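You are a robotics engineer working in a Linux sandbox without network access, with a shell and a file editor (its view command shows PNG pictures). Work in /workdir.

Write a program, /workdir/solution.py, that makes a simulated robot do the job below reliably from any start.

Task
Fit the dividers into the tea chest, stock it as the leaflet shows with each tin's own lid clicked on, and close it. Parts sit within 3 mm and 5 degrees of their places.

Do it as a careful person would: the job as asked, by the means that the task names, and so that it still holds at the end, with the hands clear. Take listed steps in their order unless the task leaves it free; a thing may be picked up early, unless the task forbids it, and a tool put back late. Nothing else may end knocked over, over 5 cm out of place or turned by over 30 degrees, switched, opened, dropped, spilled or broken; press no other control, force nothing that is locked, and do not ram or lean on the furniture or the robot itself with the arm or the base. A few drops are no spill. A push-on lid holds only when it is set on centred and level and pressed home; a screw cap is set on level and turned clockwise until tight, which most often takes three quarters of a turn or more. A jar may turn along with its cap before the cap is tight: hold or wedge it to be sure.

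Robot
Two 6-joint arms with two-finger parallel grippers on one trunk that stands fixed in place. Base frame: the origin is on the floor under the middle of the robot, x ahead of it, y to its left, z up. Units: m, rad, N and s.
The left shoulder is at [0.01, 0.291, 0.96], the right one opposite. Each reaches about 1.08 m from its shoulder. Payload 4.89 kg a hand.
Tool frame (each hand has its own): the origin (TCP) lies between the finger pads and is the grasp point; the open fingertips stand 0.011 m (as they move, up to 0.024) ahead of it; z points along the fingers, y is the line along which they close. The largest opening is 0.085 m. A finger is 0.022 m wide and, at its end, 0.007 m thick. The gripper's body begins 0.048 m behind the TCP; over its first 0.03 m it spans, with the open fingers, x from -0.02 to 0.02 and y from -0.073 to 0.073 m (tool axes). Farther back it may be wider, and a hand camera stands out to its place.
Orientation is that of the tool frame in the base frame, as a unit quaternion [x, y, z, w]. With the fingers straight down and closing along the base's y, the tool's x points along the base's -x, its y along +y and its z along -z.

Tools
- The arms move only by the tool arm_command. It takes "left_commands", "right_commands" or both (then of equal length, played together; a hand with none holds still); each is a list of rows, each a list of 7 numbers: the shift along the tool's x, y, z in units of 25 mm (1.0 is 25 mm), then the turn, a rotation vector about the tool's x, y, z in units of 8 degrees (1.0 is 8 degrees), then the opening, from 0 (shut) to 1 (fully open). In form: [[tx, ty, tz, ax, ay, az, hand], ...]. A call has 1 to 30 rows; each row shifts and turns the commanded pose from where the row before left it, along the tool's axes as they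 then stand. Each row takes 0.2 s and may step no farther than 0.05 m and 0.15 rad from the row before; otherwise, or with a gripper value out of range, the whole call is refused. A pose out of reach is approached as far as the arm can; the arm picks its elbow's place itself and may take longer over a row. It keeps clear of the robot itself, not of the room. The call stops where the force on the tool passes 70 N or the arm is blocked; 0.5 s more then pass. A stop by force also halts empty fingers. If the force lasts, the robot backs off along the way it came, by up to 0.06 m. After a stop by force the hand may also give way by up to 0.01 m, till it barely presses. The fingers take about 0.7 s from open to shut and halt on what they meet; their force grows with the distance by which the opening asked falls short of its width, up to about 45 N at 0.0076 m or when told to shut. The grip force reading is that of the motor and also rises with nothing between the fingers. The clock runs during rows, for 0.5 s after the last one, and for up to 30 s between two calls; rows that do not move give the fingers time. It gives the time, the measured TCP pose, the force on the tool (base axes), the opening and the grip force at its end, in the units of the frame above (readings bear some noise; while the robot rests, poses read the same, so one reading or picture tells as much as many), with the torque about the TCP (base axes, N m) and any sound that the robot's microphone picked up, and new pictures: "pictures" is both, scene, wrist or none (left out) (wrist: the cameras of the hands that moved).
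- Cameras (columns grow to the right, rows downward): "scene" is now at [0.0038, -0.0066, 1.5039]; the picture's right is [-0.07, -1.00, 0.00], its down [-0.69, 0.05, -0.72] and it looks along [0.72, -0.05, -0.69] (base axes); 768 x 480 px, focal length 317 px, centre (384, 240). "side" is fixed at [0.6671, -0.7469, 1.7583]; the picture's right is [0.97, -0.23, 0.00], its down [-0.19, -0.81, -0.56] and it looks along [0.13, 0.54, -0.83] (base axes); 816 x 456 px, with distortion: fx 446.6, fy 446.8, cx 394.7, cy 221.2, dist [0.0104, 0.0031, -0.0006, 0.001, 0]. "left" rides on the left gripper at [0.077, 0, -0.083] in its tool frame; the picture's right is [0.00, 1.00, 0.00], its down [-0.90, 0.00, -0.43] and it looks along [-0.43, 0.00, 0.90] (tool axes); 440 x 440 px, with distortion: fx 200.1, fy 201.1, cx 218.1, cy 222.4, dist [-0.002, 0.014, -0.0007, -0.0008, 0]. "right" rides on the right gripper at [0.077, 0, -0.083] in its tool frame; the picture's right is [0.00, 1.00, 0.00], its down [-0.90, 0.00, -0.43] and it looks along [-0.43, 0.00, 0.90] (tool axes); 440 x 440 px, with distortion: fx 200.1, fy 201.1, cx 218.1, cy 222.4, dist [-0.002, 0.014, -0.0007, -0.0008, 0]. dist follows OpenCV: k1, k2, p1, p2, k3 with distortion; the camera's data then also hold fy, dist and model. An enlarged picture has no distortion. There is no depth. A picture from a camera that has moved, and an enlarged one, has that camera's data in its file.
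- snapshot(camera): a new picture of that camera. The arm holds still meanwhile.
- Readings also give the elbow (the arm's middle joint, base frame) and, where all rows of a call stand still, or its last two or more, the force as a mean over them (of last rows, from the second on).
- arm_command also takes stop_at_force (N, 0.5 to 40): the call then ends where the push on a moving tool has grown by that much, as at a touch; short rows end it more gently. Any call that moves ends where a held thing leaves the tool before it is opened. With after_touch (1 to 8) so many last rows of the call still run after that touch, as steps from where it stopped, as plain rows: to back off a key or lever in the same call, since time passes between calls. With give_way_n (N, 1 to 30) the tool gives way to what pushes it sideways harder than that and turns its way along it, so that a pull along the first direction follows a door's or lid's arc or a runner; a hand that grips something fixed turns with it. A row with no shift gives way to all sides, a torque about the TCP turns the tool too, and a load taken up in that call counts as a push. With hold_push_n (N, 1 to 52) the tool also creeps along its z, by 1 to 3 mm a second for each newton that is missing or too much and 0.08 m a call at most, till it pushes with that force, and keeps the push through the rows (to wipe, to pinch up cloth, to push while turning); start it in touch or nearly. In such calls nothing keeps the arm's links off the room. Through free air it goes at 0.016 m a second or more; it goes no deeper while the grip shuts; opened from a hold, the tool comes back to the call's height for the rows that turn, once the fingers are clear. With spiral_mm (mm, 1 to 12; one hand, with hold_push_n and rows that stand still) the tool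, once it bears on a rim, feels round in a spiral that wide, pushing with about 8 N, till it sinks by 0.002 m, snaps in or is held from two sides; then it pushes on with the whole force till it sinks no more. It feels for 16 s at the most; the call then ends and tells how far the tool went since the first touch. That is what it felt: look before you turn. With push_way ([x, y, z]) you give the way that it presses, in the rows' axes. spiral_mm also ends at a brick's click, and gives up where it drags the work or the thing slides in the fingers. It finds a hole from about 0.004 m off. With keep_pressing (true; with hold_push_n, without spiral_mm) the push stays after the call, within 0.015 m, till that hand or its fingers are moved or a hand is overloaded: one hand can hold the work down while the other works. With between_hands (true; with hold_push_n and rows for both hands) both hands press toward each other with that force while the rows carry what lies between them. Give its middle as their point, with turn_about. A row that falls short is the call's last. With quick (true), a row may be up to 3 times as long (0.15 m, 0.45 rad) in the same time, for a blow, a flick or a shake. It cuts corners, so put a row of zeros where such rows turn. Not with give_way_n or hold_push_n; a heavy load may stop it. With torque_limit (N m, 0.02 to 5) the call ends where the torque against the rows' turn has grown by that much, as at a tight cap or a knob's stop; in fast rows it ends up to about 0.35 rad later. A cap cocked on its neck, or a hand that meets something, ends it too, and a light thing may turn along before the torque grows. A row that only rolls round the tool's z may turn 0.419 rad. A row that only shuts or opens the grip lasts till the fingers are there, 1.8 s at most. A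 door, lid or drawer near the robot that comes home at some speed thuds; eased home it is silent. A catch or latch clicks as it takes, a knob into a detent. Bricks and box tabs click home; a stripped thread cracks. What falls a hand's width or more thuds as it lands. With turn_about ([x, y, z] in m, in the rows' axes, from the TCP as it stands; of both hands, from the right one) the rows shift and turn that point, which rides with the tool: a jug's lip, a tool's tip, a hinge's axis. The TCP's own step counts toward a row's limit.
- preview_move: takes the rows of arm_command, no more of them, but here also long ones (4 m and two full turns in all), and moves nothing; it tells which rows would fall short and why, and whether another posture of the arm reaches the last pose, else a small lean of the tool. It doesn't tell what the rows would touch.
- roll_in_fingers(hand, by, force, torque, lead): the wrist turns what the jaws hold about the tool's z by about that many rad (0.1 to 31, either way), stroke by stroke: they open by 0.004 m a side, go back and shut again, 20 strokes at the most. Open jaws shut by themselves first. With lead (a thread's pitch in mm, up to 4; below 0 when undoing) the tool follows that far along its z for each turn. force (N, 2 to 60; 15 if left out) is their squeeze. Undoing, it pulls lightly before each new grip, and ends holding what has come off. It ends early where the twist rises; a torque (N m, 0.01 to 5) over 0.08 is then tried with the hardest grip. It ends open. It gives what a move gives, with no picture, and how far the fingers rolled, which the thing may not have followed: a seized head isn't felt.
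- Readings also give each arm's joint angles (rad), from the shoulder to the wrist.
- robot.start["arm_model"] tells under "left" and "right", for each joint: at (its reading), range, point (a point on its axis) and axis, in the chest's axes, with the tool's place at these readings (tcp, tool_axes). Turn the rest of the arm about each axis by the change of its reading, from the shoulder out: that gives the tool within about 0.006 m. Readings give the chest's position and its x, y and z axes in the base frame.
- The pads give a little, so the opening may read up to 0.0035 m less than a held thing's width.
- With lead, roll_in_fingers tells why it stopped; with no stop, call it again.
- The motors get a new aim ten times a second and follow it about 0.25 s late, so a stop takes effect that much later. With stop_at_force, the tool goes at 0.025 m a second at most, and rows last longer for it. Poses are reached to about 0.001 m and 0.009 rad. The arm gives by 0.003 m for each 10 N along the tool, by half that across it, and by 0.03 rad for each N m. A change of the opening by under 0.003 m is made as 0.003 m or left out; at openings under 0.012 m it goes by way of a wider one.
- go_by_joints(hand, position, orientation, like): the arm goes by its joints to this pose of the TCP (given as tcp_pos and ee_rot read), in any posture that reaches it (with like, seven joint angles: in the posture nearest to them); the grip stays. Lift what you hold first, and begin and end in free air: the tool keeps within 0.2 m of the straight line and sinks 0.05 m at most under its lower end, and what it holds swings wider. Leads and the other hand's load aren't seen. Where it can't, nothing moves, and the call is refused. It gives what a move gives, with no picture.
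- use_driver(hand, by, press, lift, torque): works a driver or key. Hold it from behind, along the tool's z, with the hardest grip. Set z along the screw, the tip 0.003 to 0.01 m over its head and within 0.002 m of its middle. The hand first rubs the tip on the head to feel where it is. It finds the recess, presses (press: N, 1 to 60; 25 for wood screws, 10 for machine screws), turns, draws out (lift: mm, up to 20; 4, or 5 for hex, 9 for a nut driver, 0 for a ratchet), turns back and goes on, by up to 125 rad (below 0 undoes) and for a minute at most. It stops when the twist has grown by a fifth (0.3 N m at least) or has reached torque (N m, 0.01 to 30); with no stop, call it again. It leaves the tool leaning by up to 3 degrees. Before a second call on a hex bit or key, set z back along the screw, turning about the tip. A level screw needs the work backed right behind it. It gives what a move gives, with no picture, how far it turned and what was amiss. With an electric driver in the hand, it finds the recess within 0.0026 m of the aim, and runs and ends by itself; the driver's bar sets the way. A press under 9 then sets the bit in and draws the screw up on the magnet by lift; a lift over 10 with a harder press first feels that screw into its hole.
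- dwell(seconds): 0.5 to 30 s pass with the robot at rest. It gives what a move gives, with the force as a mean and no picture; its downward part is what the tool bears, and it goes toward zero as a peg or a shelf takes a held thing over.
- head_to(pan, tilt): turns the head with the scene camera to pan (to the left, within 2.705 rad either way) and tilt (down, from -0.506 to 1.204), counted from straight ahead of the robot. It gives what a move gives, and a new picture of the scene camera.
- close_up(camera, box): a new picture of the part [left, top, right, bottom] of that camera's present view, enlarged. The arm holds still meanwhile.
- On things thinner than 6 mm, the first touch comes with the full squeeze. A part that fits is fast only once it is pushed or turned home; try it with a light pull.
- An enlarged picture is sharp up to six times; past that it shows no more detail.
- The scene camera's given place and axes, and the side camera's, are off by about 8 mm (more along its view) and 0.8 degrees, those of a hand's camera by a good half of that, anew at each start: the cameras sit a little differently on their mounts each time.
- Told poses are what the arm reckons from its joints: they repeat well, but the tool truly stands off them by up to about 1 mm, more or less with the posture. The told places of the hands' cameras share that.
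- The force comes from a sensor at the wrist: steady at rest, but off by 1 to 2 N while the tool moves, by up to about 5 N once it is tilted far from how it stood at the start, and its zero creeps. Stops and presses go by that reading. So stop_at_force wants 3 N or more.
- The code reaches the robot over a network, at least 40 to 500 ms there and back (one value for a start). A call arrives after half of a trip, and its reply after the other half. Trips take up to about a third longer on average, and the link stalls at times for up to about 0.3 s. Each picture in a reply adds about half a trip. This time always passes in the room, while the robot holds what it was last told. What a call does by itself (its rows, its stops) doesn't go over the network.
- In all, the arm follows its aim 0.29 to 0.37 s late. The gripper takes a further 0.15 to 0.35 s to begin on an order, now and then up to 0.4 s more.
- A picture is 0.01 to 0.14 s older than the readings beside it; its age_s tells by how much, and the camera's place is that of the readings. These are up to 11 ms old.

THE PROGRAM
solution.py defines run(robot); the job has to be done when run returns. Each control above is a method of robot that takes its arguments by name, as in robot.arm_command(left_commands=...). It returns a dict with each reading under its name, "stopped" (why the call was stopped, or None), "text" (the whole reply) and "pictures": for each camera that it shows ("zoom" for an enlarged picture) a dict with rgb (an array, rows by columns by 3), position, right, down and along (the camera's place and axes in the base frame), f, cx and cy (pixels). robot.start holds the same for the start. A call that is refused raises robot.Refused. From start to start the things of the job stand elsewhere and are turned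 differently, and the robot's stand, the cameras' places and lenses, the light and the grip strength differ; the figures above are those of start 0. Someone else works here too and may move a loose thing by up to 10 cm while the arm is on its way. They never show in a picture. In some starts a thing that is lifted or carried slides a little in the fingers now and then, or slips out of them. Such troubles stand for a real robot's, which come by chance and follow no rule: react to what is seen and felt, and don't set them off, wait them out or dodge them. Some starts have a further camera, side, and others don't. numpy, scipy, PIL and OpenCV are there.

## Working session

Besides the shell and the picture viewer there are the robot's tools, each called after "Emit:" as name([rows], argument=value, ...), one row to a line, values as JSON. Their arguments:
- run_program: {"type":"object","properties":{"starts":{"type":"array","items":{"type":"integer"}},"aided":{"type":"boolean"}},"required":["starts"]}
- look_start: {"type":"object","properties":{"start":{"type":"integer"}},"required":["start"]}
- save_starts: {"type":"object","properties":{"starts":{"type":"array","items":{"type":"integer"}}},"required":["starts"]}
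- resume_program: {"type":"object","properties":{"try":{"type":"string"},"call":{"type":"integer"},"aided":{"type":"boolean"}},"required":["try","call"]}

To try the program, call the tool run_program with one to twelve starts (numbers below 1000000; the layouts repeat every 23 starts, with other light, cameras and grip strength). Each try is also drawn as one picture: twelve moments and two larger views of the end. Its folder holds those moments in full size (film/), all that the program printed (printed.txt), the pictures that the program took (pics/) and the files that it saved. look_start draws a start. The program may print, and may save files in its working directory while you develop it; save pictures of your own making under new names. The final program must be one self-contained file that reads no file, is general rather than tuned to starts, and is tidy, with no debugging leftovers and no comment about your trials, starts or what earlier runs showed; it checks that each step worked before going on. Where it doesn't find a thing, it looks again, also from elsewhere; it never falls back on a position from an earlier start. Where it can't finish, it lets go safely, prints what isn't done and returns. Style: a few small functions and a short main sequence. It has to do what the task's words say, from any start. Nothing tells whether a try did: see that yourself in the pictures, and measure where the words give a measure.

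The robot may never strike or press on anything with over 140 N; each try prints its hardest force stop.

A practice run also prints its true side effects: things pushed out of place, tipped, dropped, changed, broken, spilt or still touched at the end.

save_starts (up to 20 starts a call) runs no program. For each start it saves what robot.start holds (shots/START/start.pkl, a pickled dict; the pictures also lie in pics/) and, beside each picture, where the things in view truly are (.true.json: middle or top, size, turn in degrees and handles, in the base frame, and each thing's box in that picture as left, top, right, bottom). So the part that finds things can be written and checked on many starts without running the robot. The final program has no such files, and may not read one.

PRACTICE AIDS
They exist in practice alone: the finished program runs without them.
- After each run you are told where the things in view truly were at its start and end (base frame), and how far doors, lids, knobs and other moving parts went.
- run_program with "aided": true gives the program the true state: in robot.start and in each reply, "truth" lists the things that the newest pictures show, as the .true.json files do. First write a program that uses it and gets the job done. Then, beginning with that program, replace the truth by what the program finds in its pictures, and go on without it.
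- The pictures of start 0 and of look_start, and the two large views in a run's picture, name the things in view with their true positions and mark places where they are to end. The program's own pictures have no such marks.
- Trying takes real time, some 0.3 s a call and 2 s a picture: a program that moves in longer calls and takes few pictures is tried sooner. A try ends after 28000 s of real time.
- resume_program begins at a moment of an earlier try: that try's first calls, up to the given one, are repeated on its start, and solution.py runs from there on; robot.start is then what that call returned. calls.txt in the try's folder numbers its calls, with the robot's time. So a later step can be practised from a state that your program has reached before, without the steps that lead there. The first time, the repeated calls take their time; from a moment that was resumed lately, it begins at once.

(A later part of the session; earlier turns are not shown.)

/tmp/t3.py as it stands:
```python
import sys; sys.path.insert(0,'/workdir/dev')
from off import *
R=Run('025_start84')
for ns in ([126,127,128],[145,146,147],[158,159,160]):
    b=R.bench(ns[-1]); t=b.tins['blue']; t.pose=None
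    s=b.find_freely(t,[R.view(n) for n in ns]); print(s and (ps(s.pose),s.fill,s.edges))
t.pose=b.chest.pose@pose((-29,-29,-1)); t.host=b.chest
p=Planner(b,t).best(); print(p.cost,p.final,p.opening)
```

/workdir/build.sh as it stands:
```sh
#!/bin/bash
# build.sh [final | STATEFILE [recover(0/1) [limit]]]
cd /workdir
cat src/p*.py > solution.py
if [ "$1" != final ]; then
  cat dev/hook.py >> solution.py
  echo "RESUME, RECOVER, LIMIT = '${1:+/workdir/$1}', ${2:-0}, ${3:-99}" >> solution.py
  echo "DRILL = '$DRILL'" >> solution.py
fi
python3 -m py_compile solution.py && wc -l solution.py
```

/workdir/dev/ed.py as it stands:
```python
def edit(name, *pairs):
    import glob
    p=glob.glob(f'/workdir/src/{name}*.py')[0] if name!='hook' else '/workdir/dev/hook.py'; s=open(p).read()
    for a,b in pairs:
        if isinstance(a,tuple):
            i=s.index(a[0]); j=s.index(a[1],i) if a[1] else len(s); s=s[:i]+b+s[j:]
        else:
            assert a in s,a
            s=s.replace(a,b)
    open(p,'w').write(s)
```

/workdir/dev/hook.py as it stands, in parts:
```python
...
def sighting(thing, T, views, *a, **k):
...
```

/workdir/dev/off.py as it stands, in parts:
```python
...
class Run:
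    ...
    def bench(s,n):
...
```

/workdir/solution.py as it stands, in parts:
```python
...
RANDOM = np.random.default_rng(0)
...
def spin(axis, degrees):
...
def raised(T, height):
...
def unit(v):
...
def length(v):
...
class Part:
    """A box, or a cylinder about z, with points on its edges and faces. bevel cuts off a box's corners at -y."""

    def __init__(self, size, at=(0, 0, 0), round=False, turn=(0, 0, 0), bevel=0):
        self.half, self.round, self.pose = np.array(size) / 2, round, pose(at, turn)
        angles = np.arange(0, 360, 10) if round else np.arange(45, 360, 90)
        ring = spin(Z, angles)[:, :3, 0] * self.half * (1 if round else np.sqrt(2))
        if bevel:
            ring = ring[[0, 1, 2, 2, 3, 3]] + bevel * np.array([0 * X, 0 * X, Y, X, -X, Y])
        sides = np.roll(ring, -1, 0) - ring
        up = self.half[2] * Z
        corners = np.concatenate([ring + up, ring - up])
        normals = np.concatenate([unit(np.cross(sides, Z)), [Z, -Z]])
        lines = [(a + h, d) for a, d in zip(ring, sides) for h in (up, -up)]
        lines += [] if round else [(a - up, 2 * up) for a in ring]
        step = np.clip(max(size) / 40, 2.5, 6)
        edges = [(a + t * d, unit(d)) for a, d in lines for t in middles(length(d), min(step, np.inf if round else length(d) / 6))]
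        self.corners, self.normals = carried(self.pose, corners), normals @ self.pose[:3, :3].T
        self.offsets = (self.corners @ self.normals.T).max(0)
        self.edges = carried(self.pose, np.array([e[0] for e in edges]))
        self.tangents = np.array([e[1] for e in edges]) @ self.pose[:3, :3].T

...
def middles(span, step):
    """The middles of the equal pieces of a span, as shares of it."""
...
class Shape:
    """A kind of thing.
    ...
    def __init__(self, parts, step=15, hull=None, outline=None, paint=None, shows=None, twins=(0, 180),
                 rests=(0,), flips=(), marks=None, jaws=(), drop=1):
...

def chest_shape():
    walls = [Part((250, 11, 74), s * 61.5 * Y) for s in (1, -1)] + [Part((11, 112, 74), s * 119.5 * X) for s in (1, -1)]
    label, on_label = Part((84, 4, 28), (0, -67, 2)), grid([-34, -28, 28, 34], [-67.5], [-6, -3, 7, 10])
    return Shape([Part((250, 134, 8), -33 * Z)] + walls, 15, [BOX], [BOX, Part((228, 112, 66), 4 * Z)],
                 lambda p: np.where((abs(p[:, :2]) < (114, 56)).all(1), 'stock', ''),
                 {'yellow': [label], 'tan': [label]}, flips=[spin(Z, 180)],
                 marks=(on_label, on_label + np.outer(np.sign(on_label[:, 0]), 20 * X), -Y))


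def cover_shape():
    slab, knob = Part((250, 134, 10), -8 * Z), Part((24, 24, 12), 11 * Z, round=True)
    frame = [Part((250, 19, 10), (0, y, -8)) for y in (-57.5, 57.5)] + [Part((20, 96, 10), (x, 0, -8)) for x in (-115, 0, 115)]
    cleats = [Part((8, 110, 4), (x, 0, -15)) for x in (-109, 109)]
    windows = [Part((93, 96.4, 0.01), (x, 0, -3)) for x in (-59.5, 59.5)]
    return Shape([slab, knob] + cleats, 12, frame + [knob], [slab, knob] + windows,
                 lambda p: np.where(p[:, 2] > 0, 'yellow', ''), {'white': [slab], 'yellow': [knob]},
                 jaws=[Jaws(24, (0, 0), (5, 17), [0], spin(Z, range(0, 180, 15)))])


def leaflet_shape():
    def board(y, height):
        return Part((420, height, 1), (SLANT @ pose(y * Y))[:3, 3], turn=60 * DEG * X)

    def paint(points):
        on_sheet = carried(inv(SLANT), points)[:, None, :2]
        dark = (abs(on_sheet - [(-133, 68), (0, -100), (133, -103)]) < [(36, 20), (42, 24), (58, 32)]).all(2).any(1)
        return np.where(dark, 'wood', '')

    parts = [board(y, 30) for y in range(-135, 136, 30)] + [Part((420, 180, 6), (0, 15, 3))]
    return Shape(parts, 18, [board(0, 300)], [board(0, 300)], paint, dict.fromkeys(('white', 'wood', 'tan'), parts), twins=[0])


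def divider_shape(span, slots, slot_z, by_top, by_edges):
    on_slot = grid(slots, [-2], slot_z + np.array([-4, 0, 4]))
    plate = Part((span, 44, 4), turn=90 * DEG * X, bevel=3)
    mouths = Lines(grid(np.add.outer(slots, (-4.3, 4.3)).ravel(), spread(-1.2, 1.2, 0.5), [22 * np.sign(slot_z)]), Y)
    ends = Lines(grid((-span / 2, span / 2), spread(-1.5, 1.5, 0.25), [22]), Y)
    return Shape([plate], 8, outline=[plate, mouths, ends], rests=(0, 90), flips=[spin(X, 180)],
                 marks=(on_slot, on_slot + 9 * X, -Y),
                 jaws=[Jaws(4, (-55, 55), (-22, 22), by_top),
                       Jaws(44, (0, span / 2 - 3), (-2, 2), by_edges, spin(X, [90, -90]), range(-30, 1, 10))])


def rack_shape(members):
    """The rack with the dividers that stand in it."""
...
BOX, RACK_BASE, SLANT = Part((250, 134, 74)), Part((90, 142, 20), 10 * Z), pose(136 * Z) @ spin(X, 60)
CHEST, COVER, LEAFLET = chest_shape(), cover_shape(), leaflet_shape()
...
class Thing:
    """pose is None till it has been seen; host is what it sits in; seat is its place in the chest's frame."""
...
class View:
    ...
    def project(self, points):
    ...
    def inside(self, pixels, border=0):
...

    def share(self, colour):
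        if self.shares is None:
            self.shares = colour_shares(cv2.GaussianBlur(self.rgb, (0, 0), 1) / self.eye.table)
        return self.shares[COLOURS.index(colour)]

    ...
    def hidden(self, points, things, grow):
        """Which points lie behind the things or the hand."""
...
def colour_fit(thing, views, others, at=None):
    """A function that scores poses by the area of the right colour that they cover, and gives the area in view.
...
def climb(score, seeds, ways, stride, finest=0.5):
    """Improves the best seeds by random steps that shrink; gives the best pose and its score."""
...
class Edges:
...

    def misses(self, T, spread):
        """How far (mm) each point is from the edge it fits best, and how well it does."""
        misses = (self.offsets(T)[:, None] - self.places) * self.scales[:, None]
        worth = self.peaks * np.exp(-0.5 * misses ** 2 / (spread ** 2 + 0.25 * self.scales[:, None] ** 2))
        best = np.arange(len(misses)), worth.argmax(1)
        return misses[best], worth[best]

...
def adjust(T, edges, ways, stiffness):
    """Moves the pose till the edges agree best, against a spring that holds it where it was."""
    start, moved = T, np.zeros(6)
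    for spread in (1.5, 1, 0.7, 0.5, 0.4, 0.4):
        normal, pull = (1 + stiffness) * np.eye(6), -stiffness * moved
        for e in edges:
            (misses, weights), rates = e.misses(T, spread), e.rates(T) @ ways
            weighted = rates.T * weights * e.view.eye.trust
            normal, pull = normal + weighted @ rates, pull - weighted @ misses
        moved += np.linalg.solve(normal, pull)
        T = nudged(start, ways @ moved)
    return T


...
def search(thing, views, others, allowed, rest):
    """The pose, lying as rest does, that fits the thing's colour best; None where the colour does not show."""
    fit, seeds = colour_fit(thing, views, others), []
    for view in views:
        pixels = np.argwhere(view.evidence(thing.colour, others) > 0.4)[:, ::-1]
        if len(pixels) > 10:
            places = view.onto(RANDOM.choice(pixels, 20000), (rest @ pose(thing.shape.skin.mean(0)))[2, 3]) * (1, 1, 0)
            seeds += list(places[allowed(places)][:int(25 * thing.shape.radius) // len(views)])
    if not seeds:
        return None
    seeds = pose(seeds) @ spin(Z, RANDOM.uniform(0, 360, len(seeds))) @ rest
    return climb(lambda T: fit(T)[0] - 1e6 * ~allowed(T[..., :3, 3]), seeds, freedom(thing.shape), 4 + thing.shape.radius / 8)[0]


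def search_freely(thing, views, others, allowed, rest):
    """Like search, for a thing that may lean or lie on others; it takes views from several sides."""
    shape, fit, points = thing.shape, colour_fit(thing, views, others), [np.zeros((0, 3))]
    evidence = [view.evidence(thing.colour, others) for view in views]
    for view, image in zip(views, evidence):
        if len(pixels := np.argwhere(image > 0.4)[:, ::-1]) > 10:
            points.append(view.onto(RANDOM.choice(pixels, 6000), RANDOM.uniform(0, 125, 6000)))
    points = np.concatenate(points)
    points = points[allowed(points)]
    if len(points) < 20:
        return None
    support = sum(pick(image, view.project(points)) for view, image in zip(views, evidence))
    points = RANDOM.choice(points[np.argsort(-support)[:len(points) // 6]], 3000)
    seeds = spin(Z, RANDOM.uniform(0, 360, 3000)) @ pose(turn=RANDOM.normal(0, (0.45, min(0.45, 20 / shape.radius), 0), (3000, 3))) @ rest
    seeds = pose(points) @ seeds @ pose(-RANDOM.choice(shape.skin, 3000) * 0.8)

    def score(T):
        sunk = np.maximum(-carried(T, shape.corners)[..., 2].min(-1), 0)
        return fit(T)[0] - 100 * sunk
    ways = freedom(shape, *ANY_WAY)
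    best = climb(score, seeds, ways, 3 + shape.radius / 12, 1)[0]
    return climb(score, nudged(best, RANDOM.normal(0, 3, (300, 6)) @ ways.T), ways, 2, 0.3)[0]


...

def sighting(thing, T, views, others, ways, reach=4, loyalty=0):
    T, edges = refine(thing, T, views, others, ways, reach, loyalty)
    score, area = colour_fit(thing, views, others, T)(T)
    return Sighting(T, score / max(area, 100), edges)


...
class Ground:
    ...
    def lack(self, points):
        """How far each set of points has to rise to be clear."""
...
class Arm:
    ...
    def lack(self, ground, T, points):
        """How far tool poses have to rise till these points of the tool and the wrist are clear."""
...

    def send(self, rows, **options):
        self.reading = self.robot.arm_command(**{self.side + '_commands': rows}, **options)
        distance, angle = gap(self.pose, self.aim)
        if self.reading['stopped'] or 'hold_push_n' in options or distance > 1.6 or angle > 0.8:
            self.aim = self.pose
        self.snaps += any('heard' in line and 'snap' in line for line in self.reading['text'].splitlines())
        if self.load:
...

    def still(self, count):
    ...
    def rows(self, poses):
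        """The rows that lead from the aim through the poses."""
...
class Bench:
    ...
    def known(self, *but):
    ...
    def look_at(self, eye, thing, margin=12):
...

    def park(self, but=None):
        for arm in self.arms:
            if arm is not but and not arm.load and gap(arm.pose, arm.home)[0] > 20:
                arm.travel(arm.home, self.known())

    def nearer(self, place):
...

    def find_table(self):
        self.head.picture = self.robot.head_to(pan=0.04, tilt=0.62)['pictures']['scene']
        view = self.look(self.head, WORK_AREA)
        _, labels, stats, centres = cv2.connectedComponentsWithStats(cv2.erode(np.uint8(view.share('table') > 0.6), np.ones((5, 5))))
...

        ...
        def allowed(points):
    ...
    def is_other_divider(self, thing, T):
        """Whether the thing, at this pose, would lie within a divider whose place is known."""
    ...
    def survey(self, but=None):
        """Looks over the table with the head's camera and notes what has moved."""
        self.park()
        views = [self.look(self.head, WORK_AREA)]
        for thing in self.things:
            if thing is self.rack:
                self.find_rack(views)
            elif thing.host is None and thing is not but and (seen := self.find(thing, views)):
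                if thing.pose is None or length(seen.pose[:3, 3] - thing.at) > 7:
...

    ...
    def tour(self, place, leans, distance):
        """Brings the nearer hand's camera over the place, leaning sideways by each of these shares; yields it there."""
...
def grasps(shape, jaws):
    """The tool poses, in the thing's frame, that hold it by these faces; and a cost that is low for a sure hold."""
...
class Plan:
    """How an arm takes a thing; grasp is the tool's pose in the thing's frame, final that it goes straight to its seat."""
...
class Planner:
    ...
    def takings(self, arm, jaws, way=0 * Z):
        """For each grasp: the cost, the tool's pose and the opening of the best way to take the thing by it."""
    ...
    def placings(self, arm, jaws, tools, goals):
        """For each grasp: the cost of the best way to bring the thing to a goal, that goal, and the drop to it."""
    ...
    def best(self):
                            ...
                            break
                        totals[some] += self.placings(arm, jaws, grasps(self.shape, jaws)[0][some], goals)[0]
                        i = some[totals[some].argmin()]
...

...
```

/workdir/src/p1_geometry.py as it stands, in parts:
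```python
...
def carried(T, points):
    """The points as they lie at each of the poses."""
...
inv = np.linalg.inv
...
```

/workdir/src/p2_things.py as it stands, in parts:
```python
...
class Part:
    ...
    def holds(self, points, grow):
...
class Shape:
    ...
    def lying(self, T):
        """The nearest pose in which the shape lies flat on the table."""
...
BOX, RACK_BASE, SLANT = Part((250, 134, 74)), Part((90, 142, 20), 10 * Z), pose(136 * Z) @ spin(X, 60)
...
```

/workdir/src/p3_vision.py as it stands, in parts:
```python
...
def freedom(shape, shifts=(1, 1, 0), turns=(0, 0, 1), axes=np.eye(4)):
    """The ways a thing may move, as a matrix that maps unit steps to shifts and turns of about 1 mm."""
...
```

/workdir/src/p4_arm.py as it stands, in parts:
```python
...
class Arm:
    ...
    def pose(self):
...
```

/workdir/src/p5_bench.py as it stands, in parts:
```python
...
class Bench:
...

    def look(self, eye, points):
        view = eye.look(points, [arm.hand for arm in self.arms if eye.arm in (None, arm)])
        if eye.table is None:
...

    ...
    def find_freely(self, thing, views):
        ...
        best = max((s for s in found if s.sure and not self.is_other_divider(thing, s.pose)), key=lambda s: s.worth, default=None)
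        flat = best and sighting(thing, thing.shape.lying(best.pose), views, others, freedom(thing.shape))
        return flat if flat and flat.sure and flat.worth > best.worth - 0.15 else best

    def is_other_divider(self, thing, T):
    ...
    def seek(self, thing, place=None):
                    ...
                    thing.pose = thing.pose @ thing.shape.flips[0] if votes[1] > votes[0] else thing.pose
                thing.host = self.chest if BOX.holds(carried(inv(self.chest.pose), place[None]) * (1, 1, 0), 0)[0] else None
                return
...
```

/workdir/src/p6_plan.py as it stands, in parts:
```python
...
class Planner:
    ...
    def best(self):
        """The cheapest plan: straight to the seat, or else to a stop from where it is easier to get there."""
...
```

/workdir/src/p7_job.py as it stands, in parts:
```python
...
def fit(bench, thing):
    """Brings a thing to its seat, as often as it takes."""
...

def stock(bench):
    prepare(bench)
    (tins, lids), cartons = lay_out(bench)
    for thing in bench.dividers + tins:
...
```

```bash
cd /workdir && python3 - <<'E'
exec(open('/workdir/dev/ed.py').read())
edit('p5',("""        flat = best and sighting(thing, thing.shape.lying(best.pose), views, others, freedom(thing.shape))
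        return flat if flat and flat.sure and flat.worth > best.worth - 0.15 else best
""","""        if best is None or self.in_chest(best.pose[:3, 3]):
            return best
        flat = sighting(thing, thing.shape.lying(best.pose), views, others, freedom(thing.shape))
        return flat if flat.sure and flat.worth > best.worth - 0.15 else best
"""),
("thing.host = self.chest if BOX.holds(carried(inv(self.chest.pose), place[None]) * (1, 1, 0), 0)[0] else None","thing.host = self.chest if self.in_chest(place) else None"),
("""    def look(self, eye, points):
""","""    def in_chest(self, place):
        return self.chest.pose is not None and BOX.holds(carried(inv(self.chest.pose), place[None]) * (1, 1, 0), 0)[0]

    def look(self, eye, points):
"""))
E
python3 /tmp/t3.py; sed -n '/def seek/,/nowhere/p' src/p5_bench.py
```

```text
('[776.5 25.4 37.7 yaw 39.3 tilt 1.0]', np.float64(0.3187094037040657), np.float64(0.6867819056317036))
('[776.5 26.7 35.3 yaw 36.7 tilt 2.4]', np.float64(0.36288748831261064), np.float64(0.714650935405017))
('[776.1 25.3 37.8 yaw 39.1 tilt 0.4]', np.float64(0.33974460001716983), np.float64(0.6846640938392586))
3.5723734211353597 True 62.0
    def seek(self, thing, place=None):
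        """Finds a thing from close by, at the place or wherever else it lies."""
        thing.pose, thing.host, reach = None, None, 80 + thing.shape.radius
        for place in chain([] if place is None else [place], self.hints(thing)):
            for _ in range(2):
                views = self.views_around(np.r_[place[:2], 30], (-0.45, 0, 0.45), reach)
                if not (seen := views and self.find_freely(thing, views)):
                    break
                moved, place = length((seen.pose[:3, 3] - place)[:2]), seen.pose[:3, 3]
                if moved < 70:
                    break
            if seen:
                thing.pose = seen.pose
                if thing.shape.marks:
                    votes = mark_votes(thing, views, self.known(thing))
                    thing.pose = thing.pose @ thing.shape.flips[0] if votes[1] > votes[0] else thing.pose
                thing.host = self.chest if self.in_chest(place) else None
                return
        raise Trouble(f'the {thing.name} is nowhere to be seen')
```

```bash
cd /workdir && python3 - <<'E'
exec(open('/workdir/dev/ed.py').read())
edit('p5',("""                thing.pose = seen.pose
                if thing.shape.marks:
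""","""                thing.host = self.chest if self.in_chest(place) else None
                thing.pose = seen.pose
                if thing.shape.marks:
"""),
("""                thing.host = self.chest if self.in_chest(place) else None
                return
""","""                return
"""))
E
./build.sh final; python3 -m pyflakes solution.py 2>&1 | head; awk 'length>130' solution.py | wc -l; awk '{if(length>m)m=length} END{print m}' solution.py; python3 - <<'E'
import ast,re
src=open('/workdir/solution.py').read(); t=ast.parse(src)
names=[n.name for n in ast.walk(t) if isinstance(n,(ast.FunctionDef,ast.ClassDef))]
names+=[x.id for n in t.body if isinstance(n,ast.Assign) for tt in n.targets for x in ast.walk(tt) if isinstance(x,ast.Name)]
names+=[a.asname or a.name for n in t.body if isinstance(n,(ast.Import,ast.ImportFrom)) for a in n.names]
print('unused:',[n for n in set(names) if len(re.findall(r'\b'+n+r'\b',src))<2])
print(sorted(((n.end_lineno-n.lineno+1,n.name) for n in ast.walk(t) if isinstance(n,ast.FunctionDef)),reverse=True)[:8])
E
grep -n "#" solution.py
```

```text
1800 solution.py
python3.13: No module named pyflakes
9
138
unused: []
[(23, '__init__'), (22, 'search_freely'), (21, 'solve_mounts'), (20, 'take'), (20, 'colour_fit'), (20, 'best'), (19, 'seek'), (19, 'refine')]
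29:# ---------------------------------------------------------------- geometry
102:# ---------------------------------------------------------------- the things
322:# ---------------------------------------------------------------- seeing
324:# Colours against the table's, in logarithms: red - green, blue - green, brightness.
695:# ---------------------------------------------------------------- the arms
698:HAND_BODY = [((-22, 22), (-75, 75), (-90, -48)),      # knuckles
699:             ((-45, 45), (-45, 45), (-200, -80)),     # body
700:             ((40, 102), (-26, 26), (-125, -78)),     # camera
701:             ((-59, -40), (-20, 20), (-127, -79)),    # plug
702:             ((-14, 14), (-55, 55), (-48, -38)),      # slanted links
962:# ---------------------------------------------------------------- the bench
965:LID_MARKS = [(-21, 3), (-5, -1), (11, -5), (27, -9)]                    # on the leaflet, step 5
966:CARTON_MARKS = [(107, -8), (123.5, -12), (140, -16), (156, -20)]        # step 6
1255:# ---------------------------------------------------------------- planning
1434:# ---------------------------------------------------------------- handling
1725:# ---------------------------------------------------------------- the job
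```

```bash
cd /workdir && awk 'length>124{print FILENAME":"FNR": "$0}' src/p*.py; python3 - <<'E'
import ast
t=ast.parse(open('/workdir/solution.py').read())
print([n.name for n in ast.walk(t) if isinstance(n,(ast.FunctionDef,ast.ClassDef)) and not ast.get_docstring(n) and n.end_lineno-n.lineno>2])
top={n.name for n in t.body if isinstance(n,(ast.FunctionDef,ast.ClassDef))}|{'round','inv'}
for f in ast.walk(t):
    if isinstance(f,ast.FunctionDef):
        loc={a.arg for a in f.args.args}|{x.id for x in ast.walk(f) if isinstance(x,ast.Name) and isinstance(x.ctx,ast.Store)}
        if loc&top: print(f.name,loc&top)
E
```

```text
src/p2_things.py:19:         edges = [(a + t * d, unit(d)) for a, d in lines for t in middles(length(d), min(step, np.inf if round else length(d) / 6))]
src/p2_things.py:139:     frame = [Part((250, 19, 10), (0, y, -8)) for y in (-57.5, 57.5)] + [Part((20, 96, 10), (x, 0, -8)) for x in (-115, 0, 115)]
src/p2_things.py:157:     return Shape(parts, 18, [board(0, 300)], [board(0, 300)], paint, dict.fromkeys(('white', 'wood', 'tan'), parts), twins=[0])
src/p3_vision.py:274:     """Notes the cameras' mounting errors from where each view saw the chest; gives its pose, or None where they disagree."""
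src/p3_vision.py:307:     return climb(lambda T: fit(T)[0] - 1e6 * ~allowed(T[..., :3, 3]), seeds, freedom(thing.shape), 4 + thing.shape.radius / 8)[0]
src/p3_vision.py:323:     seeds = spin(Z, RANDOM.uniform(0, 360, 3000)) @ pose(turn=RANDOM.normal(0, (0.45, min(0.45, 20 / shape.radius), 0), (3000, 3))) @ rest
src/p3_vision.py:368:             seen = (slant > 0.1) & (view.inside(pixels, 2) & ~view.hidden(spots.reshape(-1, 3), others, 2).reshape(2, -1)).all(0)
src/p4_arm.py:213:             rows += self.rows(path[np.linspace(0, len(path) - 1, 11 if len(path) < 40 else 22).astype(int)][1:]) + self.still(1)
src/p5_bench.py:66:         _, labels, stats, centres = cv2.connectedComponentsWithStats(cv2.erode(np.uint8(view.share('table') > 0.6), np.ones((5, 5))))
src/p5_bench.py:101:         best = max((s for s in found if s.sure and not self.is_other_divider(thing, s.pose)), key=lambda s: s.worth, default=None)
src/p5_bench.py:115:         whole = Thing('rack', rack_shape([(d.shape.parts[0], slot) for d, slot in members]), 'tan' if members else 'wood', self.rack.pose)
src/p5_bench.py:266:             self.leaflet.pose = sighting(self.leaflet, self.leaflet.pose, [view], self.known(self.leaflet), freedom(LEAFLET), 10).pose
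src/p6_plan.py:45:         lack[able] = np.concatenate([arm.lack(ground, some, points) + 1.2 for some in np.array_split(T[able], 1 + able.sum() // 500)])
src/p6_plan.py:108:         """Finds room within reach of all these arms for the thing lying in these ways; gives the cost and the best poses."""
src/p6_plan.py:118:         """The shift along the table that runs into nothing and leaves the thing easiest to take; None where there is none."""
src/p6_plan.py:123:         costs = (length(ways) + 2 * length(here + ways - self.bench.nearer(here).base)) / 100 - np.minimum(room[-1, :, 0], 60) / 12
src/p6_plan.py:134:             yield 10, raised(spot, 170) @ spin(Z, [0, -25, 25]).repeat(2, 0) @ spin(X, -42 * arm.mirror[1]) @ spin(Z, [0, 180] * 3)
src/p6_plan.py:153:         for arm in sorted((arm for arm in self.bench.arms if not arm.load), key=lambda arm: length(arm.base - self.thing.at)):
src/p6_plan.py:164:                             best = Plan(totals[i], arm, jaws, grasps(self.shape, jaws)[0][i], tools[i], openings[i], goals is self.seats)
src/p7_job.py:242:     loose = sorted((t for t in bench.known(thing) if t.shape.jaws and t.host is None), key=lambda t: length(t.at - thing.at))
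['chest_shape', 'cover_shape', 'leaflet_shape', 'divider_shape', 'sighting', 'stock', 'run', '__init__', '__init__', 'paint', '__init__', 'share', '__init__', 'score', '__init__', 'misses', '__init__', '__init__', 'send', '__init__', 'look', 'park', 'find_table', '__init__', 'allowed']
adjust {'spread'}
search {'fit'}
search_freely {'fit'}
__init__ {'ring', 'round'}
misses {'spread'}
```

```bash
cd /workdir && cp -r src src_before_tidy && python3 - <<'E'
exec(open('/workdir/dev/ed.py').read())
edit('p2',
(("    def __init__(self, size, at=(0, 0, 0), round=False","        self.corners, self.normals = carried"),
"""    def __init__(self, size, at=(0, 0, 0), cylinder=False, turn=(0, 0, 0), bevel=0):
        self.half, self.round, self.pose = np.array(size) / 2, cylinder, pose(at, turn)
        angles = np.arange(0, 360, 10) if cylinder else np.arange(45, 360, 90)
        rim = spin(Z, angles)[:, :3, 0] * self.half * (1 if cylinder else np.sqrt(2))
        if bevel:
            rim = rim[[0, 1, 2, 2, 3, 3]] + bevel * np.array([0 * X, 0 * X, Y, X, -X, Y])
        sides = np.roll(rim, -1, 0) - rim
        up = self.half[2] * Z
        corners = np.concatenate([rim + up, rim - up])
        normals = np.concatenate([unit(np.cross(sides, Z)), [Z, -Z]])
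        lines = [(a + h, d) for a, d in zip(rim, sides) for h in (up, -up)]
        lines += [] if cylinder else [(a - up, 2 * up) for a in rim]
        step = np.clip(max(size) / 40, 2.5, 6)
        edges = [(a + t * d, unit(d)) for a, d in lines
                 for t in middles(length(d), step if cylinder else min(step, length(d) / 6))]
"""),
("round=True","cylinder=True"),
("(-57.5, 57.5)] + [Part((20, 96, 10), (x, 0, -8)) for x in (-115, 0, 115)]","(-57.5, 57.5)]\n    frame += [Part((20, 96, 10), (x, 0, -8)) for x in (-115, 0, 115)]"),
("""    return Shape(parts, 18, [board(0, 300)], [board(0, 300)], paint, dict.fromkeys(('white', 'wood', 'tan'), parts), twins=[0])""",
"""    sheet = [board(0, 300)]
    return Shape(parts, 18, sheet, sheet, paint, dict.fromkeys(('white', 'wood', 'tan'), parts), twins=[0])"""),
("def chest_shape():\n",'def chest_shape():\n    """The open chest, with its label on the -y side."""\n'),
("def cover_shape():\n",'def cover_shape():\n    """The chest\'s lid: a frame with two windows, a knob on top and two cleats below."""\n'),
("def leaflet_shape():\n",'def leaflet_shape():\n    """The leaflet on its slanted stand."""\n'),
("def divider_shape(span, slots, slot_z, by_top, by_edges):\n",'def divider_shape(span, slots, slot_z, by_top, by_edges):\n    """A slotted plate, held across its faces from the top, or across its long edges where it lies flat."""\n'))
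edit('p3',
('''"""Notes the cameras' mounting errors from where each view saw the chest; gives its pose, or None where they disagree."""''',
 '''"""Notes the cameras' mounting errors from where each view saw the chest; gives its pose, None if they disagree."""'''),
("def misses(self, T, spread):","def misses(self, T, sigma):"),("(spread ** 2 + 0.25","(sigma ** 2 + 0.25"),
("for spread in (1.5, 1, 0.7","for sigma in (1.5, 1, 0.7"),("e.misses(T, spread)","e.misses(T, sigma)"),
("    fit, seeds = colour_fit(thing, views, others), []","    covered, seeds = colour_fit(thing, views, others), []"),
("""    return climb(lambda T: fit(T)[0] - 1e6 * ~allowed(T[..., :3, 3]), seeds, freedom(thing.shape), 4 + thing.shape.radius / 8)[0]""",
"""    ways, stride = freedom(thing.shape), 4 + thing.shape.radius / 8
    return climb(lambda T: covered(T)[0] - 1e6 * ~allowed(T[..., :3, 3]), seeds, ways, stride)[0]"""),
("    shape, fit, points = thing.shape,","    shape, covered, points = thing.shape,"),("return fit(T)[0] - 100 * sunk","return covered(T)[0] - 100 * sunk"),
("""    seeds = spin(Z, RANDOM.uniform(0, 360, 3000)) @ pose(turn=RANDOM.normal(0, (0.45, min(0.45, 20 / shape.radius), 0), (3000, 3))) @ rest
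""","""    leans = pose(turn=RANDOM.normal(0, (0.45, min(0.45, 20 / shape.radius), 0), (3000, 3)))
    seeds = spin(Z, RANDOM.uniform(0, 360, 3000)) @ leans @ rest
"""),
("""            seen = (slant > 0.1) & (view.inside(pixels, 2) & ~view.hidden(spots.reshape(-1, 3), others, 2).reshape(2, -1)).all(0)
""","""            hidden = view.hidden(spots.reshape(-1, 3), others, 2).reshape(2, -1)
            seen = (slant > 0.1) & (view.inside(pixels, 2) & ~hidden).all(0)
"""),
("def sighting(thing, T, views, others, ways, reach=4, loyalty=0):\n",'def sighting(thing, T, views, others, ways, reach=4, loyalty=0):\n    """Fits the pose to the views and rates the fit."""\n'),
("    def share(self, colour):\n",'    def share(self, colour):\n        """How likely the colour is at each pixel."""\n'))
edit('p4',
("""            rows += self.rows(path[np.linspace(0, len(path) - 1, 11 if len(path) < 40 else 22).astype(int)][1:]) + self.still(1)
""","""            stations = np.linspace(0, len(path) - 1, 11 if len(path) < 40 else 22).astype(int)
            rows += self.rows(path[stations[1:]]) + self.still(1)
"""),
("    def send(self, rows, **options):\n",'    def send(self, rows, **options):\n        """Plays the rows, counts the clicks heard and checks that the load is still held; gives why it stopped."""\n'))
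edit('p5',
("""        _, labels, stats, centres = cv2.connectedComponentsWithStats(cv2.erode(np.uint8(view.share('table') > 0.6), np.ones((5, 5))))
""","""        bare = cv2.erode(np.uint8(view.share('table') > 0.6), np.ones((5, 5)))
        _, labels, stats, centres = cv2.connectedComponentsWithStats(bare)
"""),
("""        best = max((s for s in found if s.sure and not self.is_other_divider(thing, s.pose)), key=lambda s: s.worth, default=None)
""","""        found = [s for s in found if s.sure and not self.is_other_divider(thing, s.pose)]
        best = max(found, key=lambda s: s.worth, default=None)
"""),
("""        whole = Thing('rack', rack_shape([(d.shape.parts[0], slot) for d, slot in members]), 'tan' if members else 'wood', self.rack.pose)
""","""        shape = rack_shape([(d.shape.parts[0], slot) for d, slot in members])
        whole = Thing('rack', shape, 'tan' if members else 'wood', self.rack.pose)
"""),
("""        self.park()
        for eye in chain([self.head], self.tour((self.leaflet.pose @ SLANT)[:3, 3], (0, 0.3, -0.3), 380)):
            view = self.look_at(eye, self.leaflet)
            self.leaflet.pose = sighting(self.leaflet, self.leaflet.pose, [view], self.known(self.leaflet), freedom(LEAFLET), 10).pose
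            pixels = view.project(carried(self.leaflet.pose @ SLANT, sheet))
""","""        leaflet = self.leaflet
        self.park()
        for eye in chain([self.head], self.tour((leaflet.pose @ SLANT)[:3, 3], (0, 0.3, -0.3), 380)):
            view = self.look_at(eye, leaflet)
            leaflet.pose = sighting(leaflet, leaflet.pose, [view], self.known(leaflet), freedom(LEAFLET), 10).pose
            pixels = view.project(carried(leaflet.pose @ SLANT, sheet))
"""),
("    def look(self, eye, points):\n",'    def look(self, eye, points):\n        """A view of the points; a camera\'s first view also tells how it sees the table\'s colour."""\n'),
("    def park(self, but=None):\n",'    def park(self, but=None):\n        """Brings the empty hands home."""\n'),
("    def find_table(self):\n",'    def find_table(self):\n        """Turns the head to the table and finds its edges."""\n'))
edit('p6',
("""        lack[able] = np.concatenate([arm.lack(ground, some, points) + 1.2 for some in np.array_split(T[able], 1 + able.sum() // 500)])
""","""        batches = np.array_split(T[able], 1 + able.sum() // 500)
        lack[able] = np.concatenate([arm.lack(ground, some, points) + 1.2 for some in batches])
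"""),
('"""Finds room within reach of all these arms for the thing lying in these ways; gives the cost and the best poses."""','"""Finds room that all these arms reach for the thing lying in these ways; gives the cost and the best poses."""'),
('"""The shift along the table that runs into nothing and leaves the thing easiest to take; None where there is none."""','"""The shift along the table that runs into nothing and leaves the thing easiest to take, if there is one."""'),
("""        costs = (length(ways) + 2 * length(here + ways - self.bench.nearer(here).base)) / 100 - np.minimum(room[-1, :, 0], 60) / 12
""","""        reach = length(here + ways - self.bench.nearer(here).base)
        costs = (length(ways) + 2 * reach) / 100 - np.minimum(room[-1, :, 0], 60) / 12
"""),
("""            yield 10, raised(spot, 170) @ spin(Z, [0, -25, 25]).repeat(2, 0) @ spin(X, -42 * arm.mirror[1]) @ spin(Z, [0, 180] * 3)
""","""            offers = spin(Z, [0, -25, 25]).repeat(2, 0) @ spin(X, -42 * arm.mirror[1]) @ spin(Z, [0, 180] * 3)
            yield 10, raised(spot, 170) @ offers
"""),
("""        for arm in sorted((arm for arm in self.bench.arms if not arm.load), key=lambda arm: length(arm.base - self.thing.at)):
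            for jaws in self.shape.jaws:
                costs, tools, openings = self.takings(arm, jaws)
""","""        free = [arm for arm in self.bench.arms if not arm.load]
        for arm in sorted(free, key=lambda arm: length(arm.base - self.thing.at)):
            for jaws in self.shape.jaws:
                holds, (costs, tools, openings) = grasps(self.shape, jaws)[0], self.takings(arm, jaws)
"""),
("self.placings(arm, jaws, grasps(self.shape, jaws)[0][some], goals)","self.placings(arm, jaws, holds[some], goals)"),
("Plan(totals[i], arm, jaws, grasps(self.shape, jaws)[0][i], tools[i]","Plan(totals[i], arm, jaws, holds[i], tools[i]"))
edit('p7',
("""    loose = sorted((t for t in bench.known(thing) if t.shape.jaws and t.host is None), key=lambda t: length(t.at - thing.at))
""","""    loose = [t for t in bench.known(thing) if t.shape.jaws and t.host is None]
    loose.sort(key=lambda t: length(t.at - thing.at))
"""),
("def stock(bench):\n",'def stock(bench):\n    """The job, in the order of the leaflet."""\n'))
E
./build.sh final; grep -n "round=" solution.py; sed -n '/^def prepare/,$p' src/p7_job.py | tail -25; python3 /tmp/t3.py; python3 /tmp/t1.py | head -2; python3 dev/t_flat.py 5 6; python3 dev/t_plan.py -q 3
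```

```text
1827 solution.py
            fit(bench, thing)


def stock(bench):
    """The job, in the order of the leaflet."""
    prepare(bench)
    (tins, lids), cartons = lay_out(bench)
    for thing in bench.dividers + tins:
        fit(bench, thing)
    for tin, lid in zip(tins, lids):
        close_tin(bench, tin, lid)
    for carton in cartons:
        fit(bench, carton)
    review(bench, lids + cartons)
    fit(bench, bench.cover)


def run(robot):
    bench = Bench(robot)
    for step in (stock, free_hands):
        try:
            step(bench)
        except (Trouble, robot.Refused) as trouble:
            left = [t.name for t in bench.things if t.shape.jaws and t.host is not bench.chest]
            print(f'Stopped: {trouble}. Not in place: {", ".join(left) or "nothing"}.')
('[776.5 25.5 37.9 yaw 37.9 tilt 0.8]', np.float64(0.3136851932616551), np.float64(0.6848020391881391))
('[776.4 26.4 35.8 yaw 42.3 tilt 1.7]', np.float64(0.3650071367812203), np.float64(0.7250946741293688))
('[776.3 25.4 37.8 yaw 39.7 tilt 0.5]', np.float64(0.341656243558703), np.float64(0.685062767868918))
3.5723734211353597 True 62.0
[737.8 -50.8 2.0 yaw 37.6 tilt 90.0] [745.3 74.6 37.0 yaw -153.5 tilt 0.0]
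right [737.8 -50.8 28.2 yaw -46.4 tilt 0.0] [[-0.69  0.72  0.  ]
15 short [803.6 272.6 2.0 yaw -38.7 tilt 90.0]: left x44 cost 32 -> right x-29 cost 18 final False at [ 732. -102.  170.] 2s
11 short [636.8 161.2 2.0 yaw 71.5 tilt 90.0]: left x44 cost 32 -> right x29 cost 7 final True at [756. -66. 170.] 1s
10 long  [768.3 284.4 2.0 yaw 2.3 tilt 90.0]: left x75 cost 29 -> right x-8 cost 7 final True at [ 828. -198.  170.] 2s
22 long  [793.6 163.8 2.0 yaw -177.9 tilt 90.0]: drag[-45.   0.] left x100 cost 29 -> right x-4 cost 5 final True at [ 876. -114.  170.] 2s
 0 short [693.8 193.9 2.0 yaw 171.8 tilt 90.0]: right x44 cost 32 -> left x29 cost 7 final True at [732. 198. 170.] 1s
 0 short [798.0 224.9 2.0 yaw -16.1 tilt 90.0]: left x44 cost 33 -> right x33 cost 8 final True at [732. 198. 170.] 1s
start 3
  purple tea bag carton  right cost 12.1 open 16 tilt  0/ 0 tip x0 z3.7 drop 0.0 [696.0 -42.0 29.8 yaw 0.0 tilt 0.0] 1.0s 
```

```bash
cd /workdir && ./build.sh final && md5sum solution.py && cp solution.py final_candidate_1.py && grep -cE "pickle|open\(|DRILL|truth" solution.py
```

```text
1827 solution.py
4dc28030b3fe5bc1feea178bf7b24d42  solution.py
0
```

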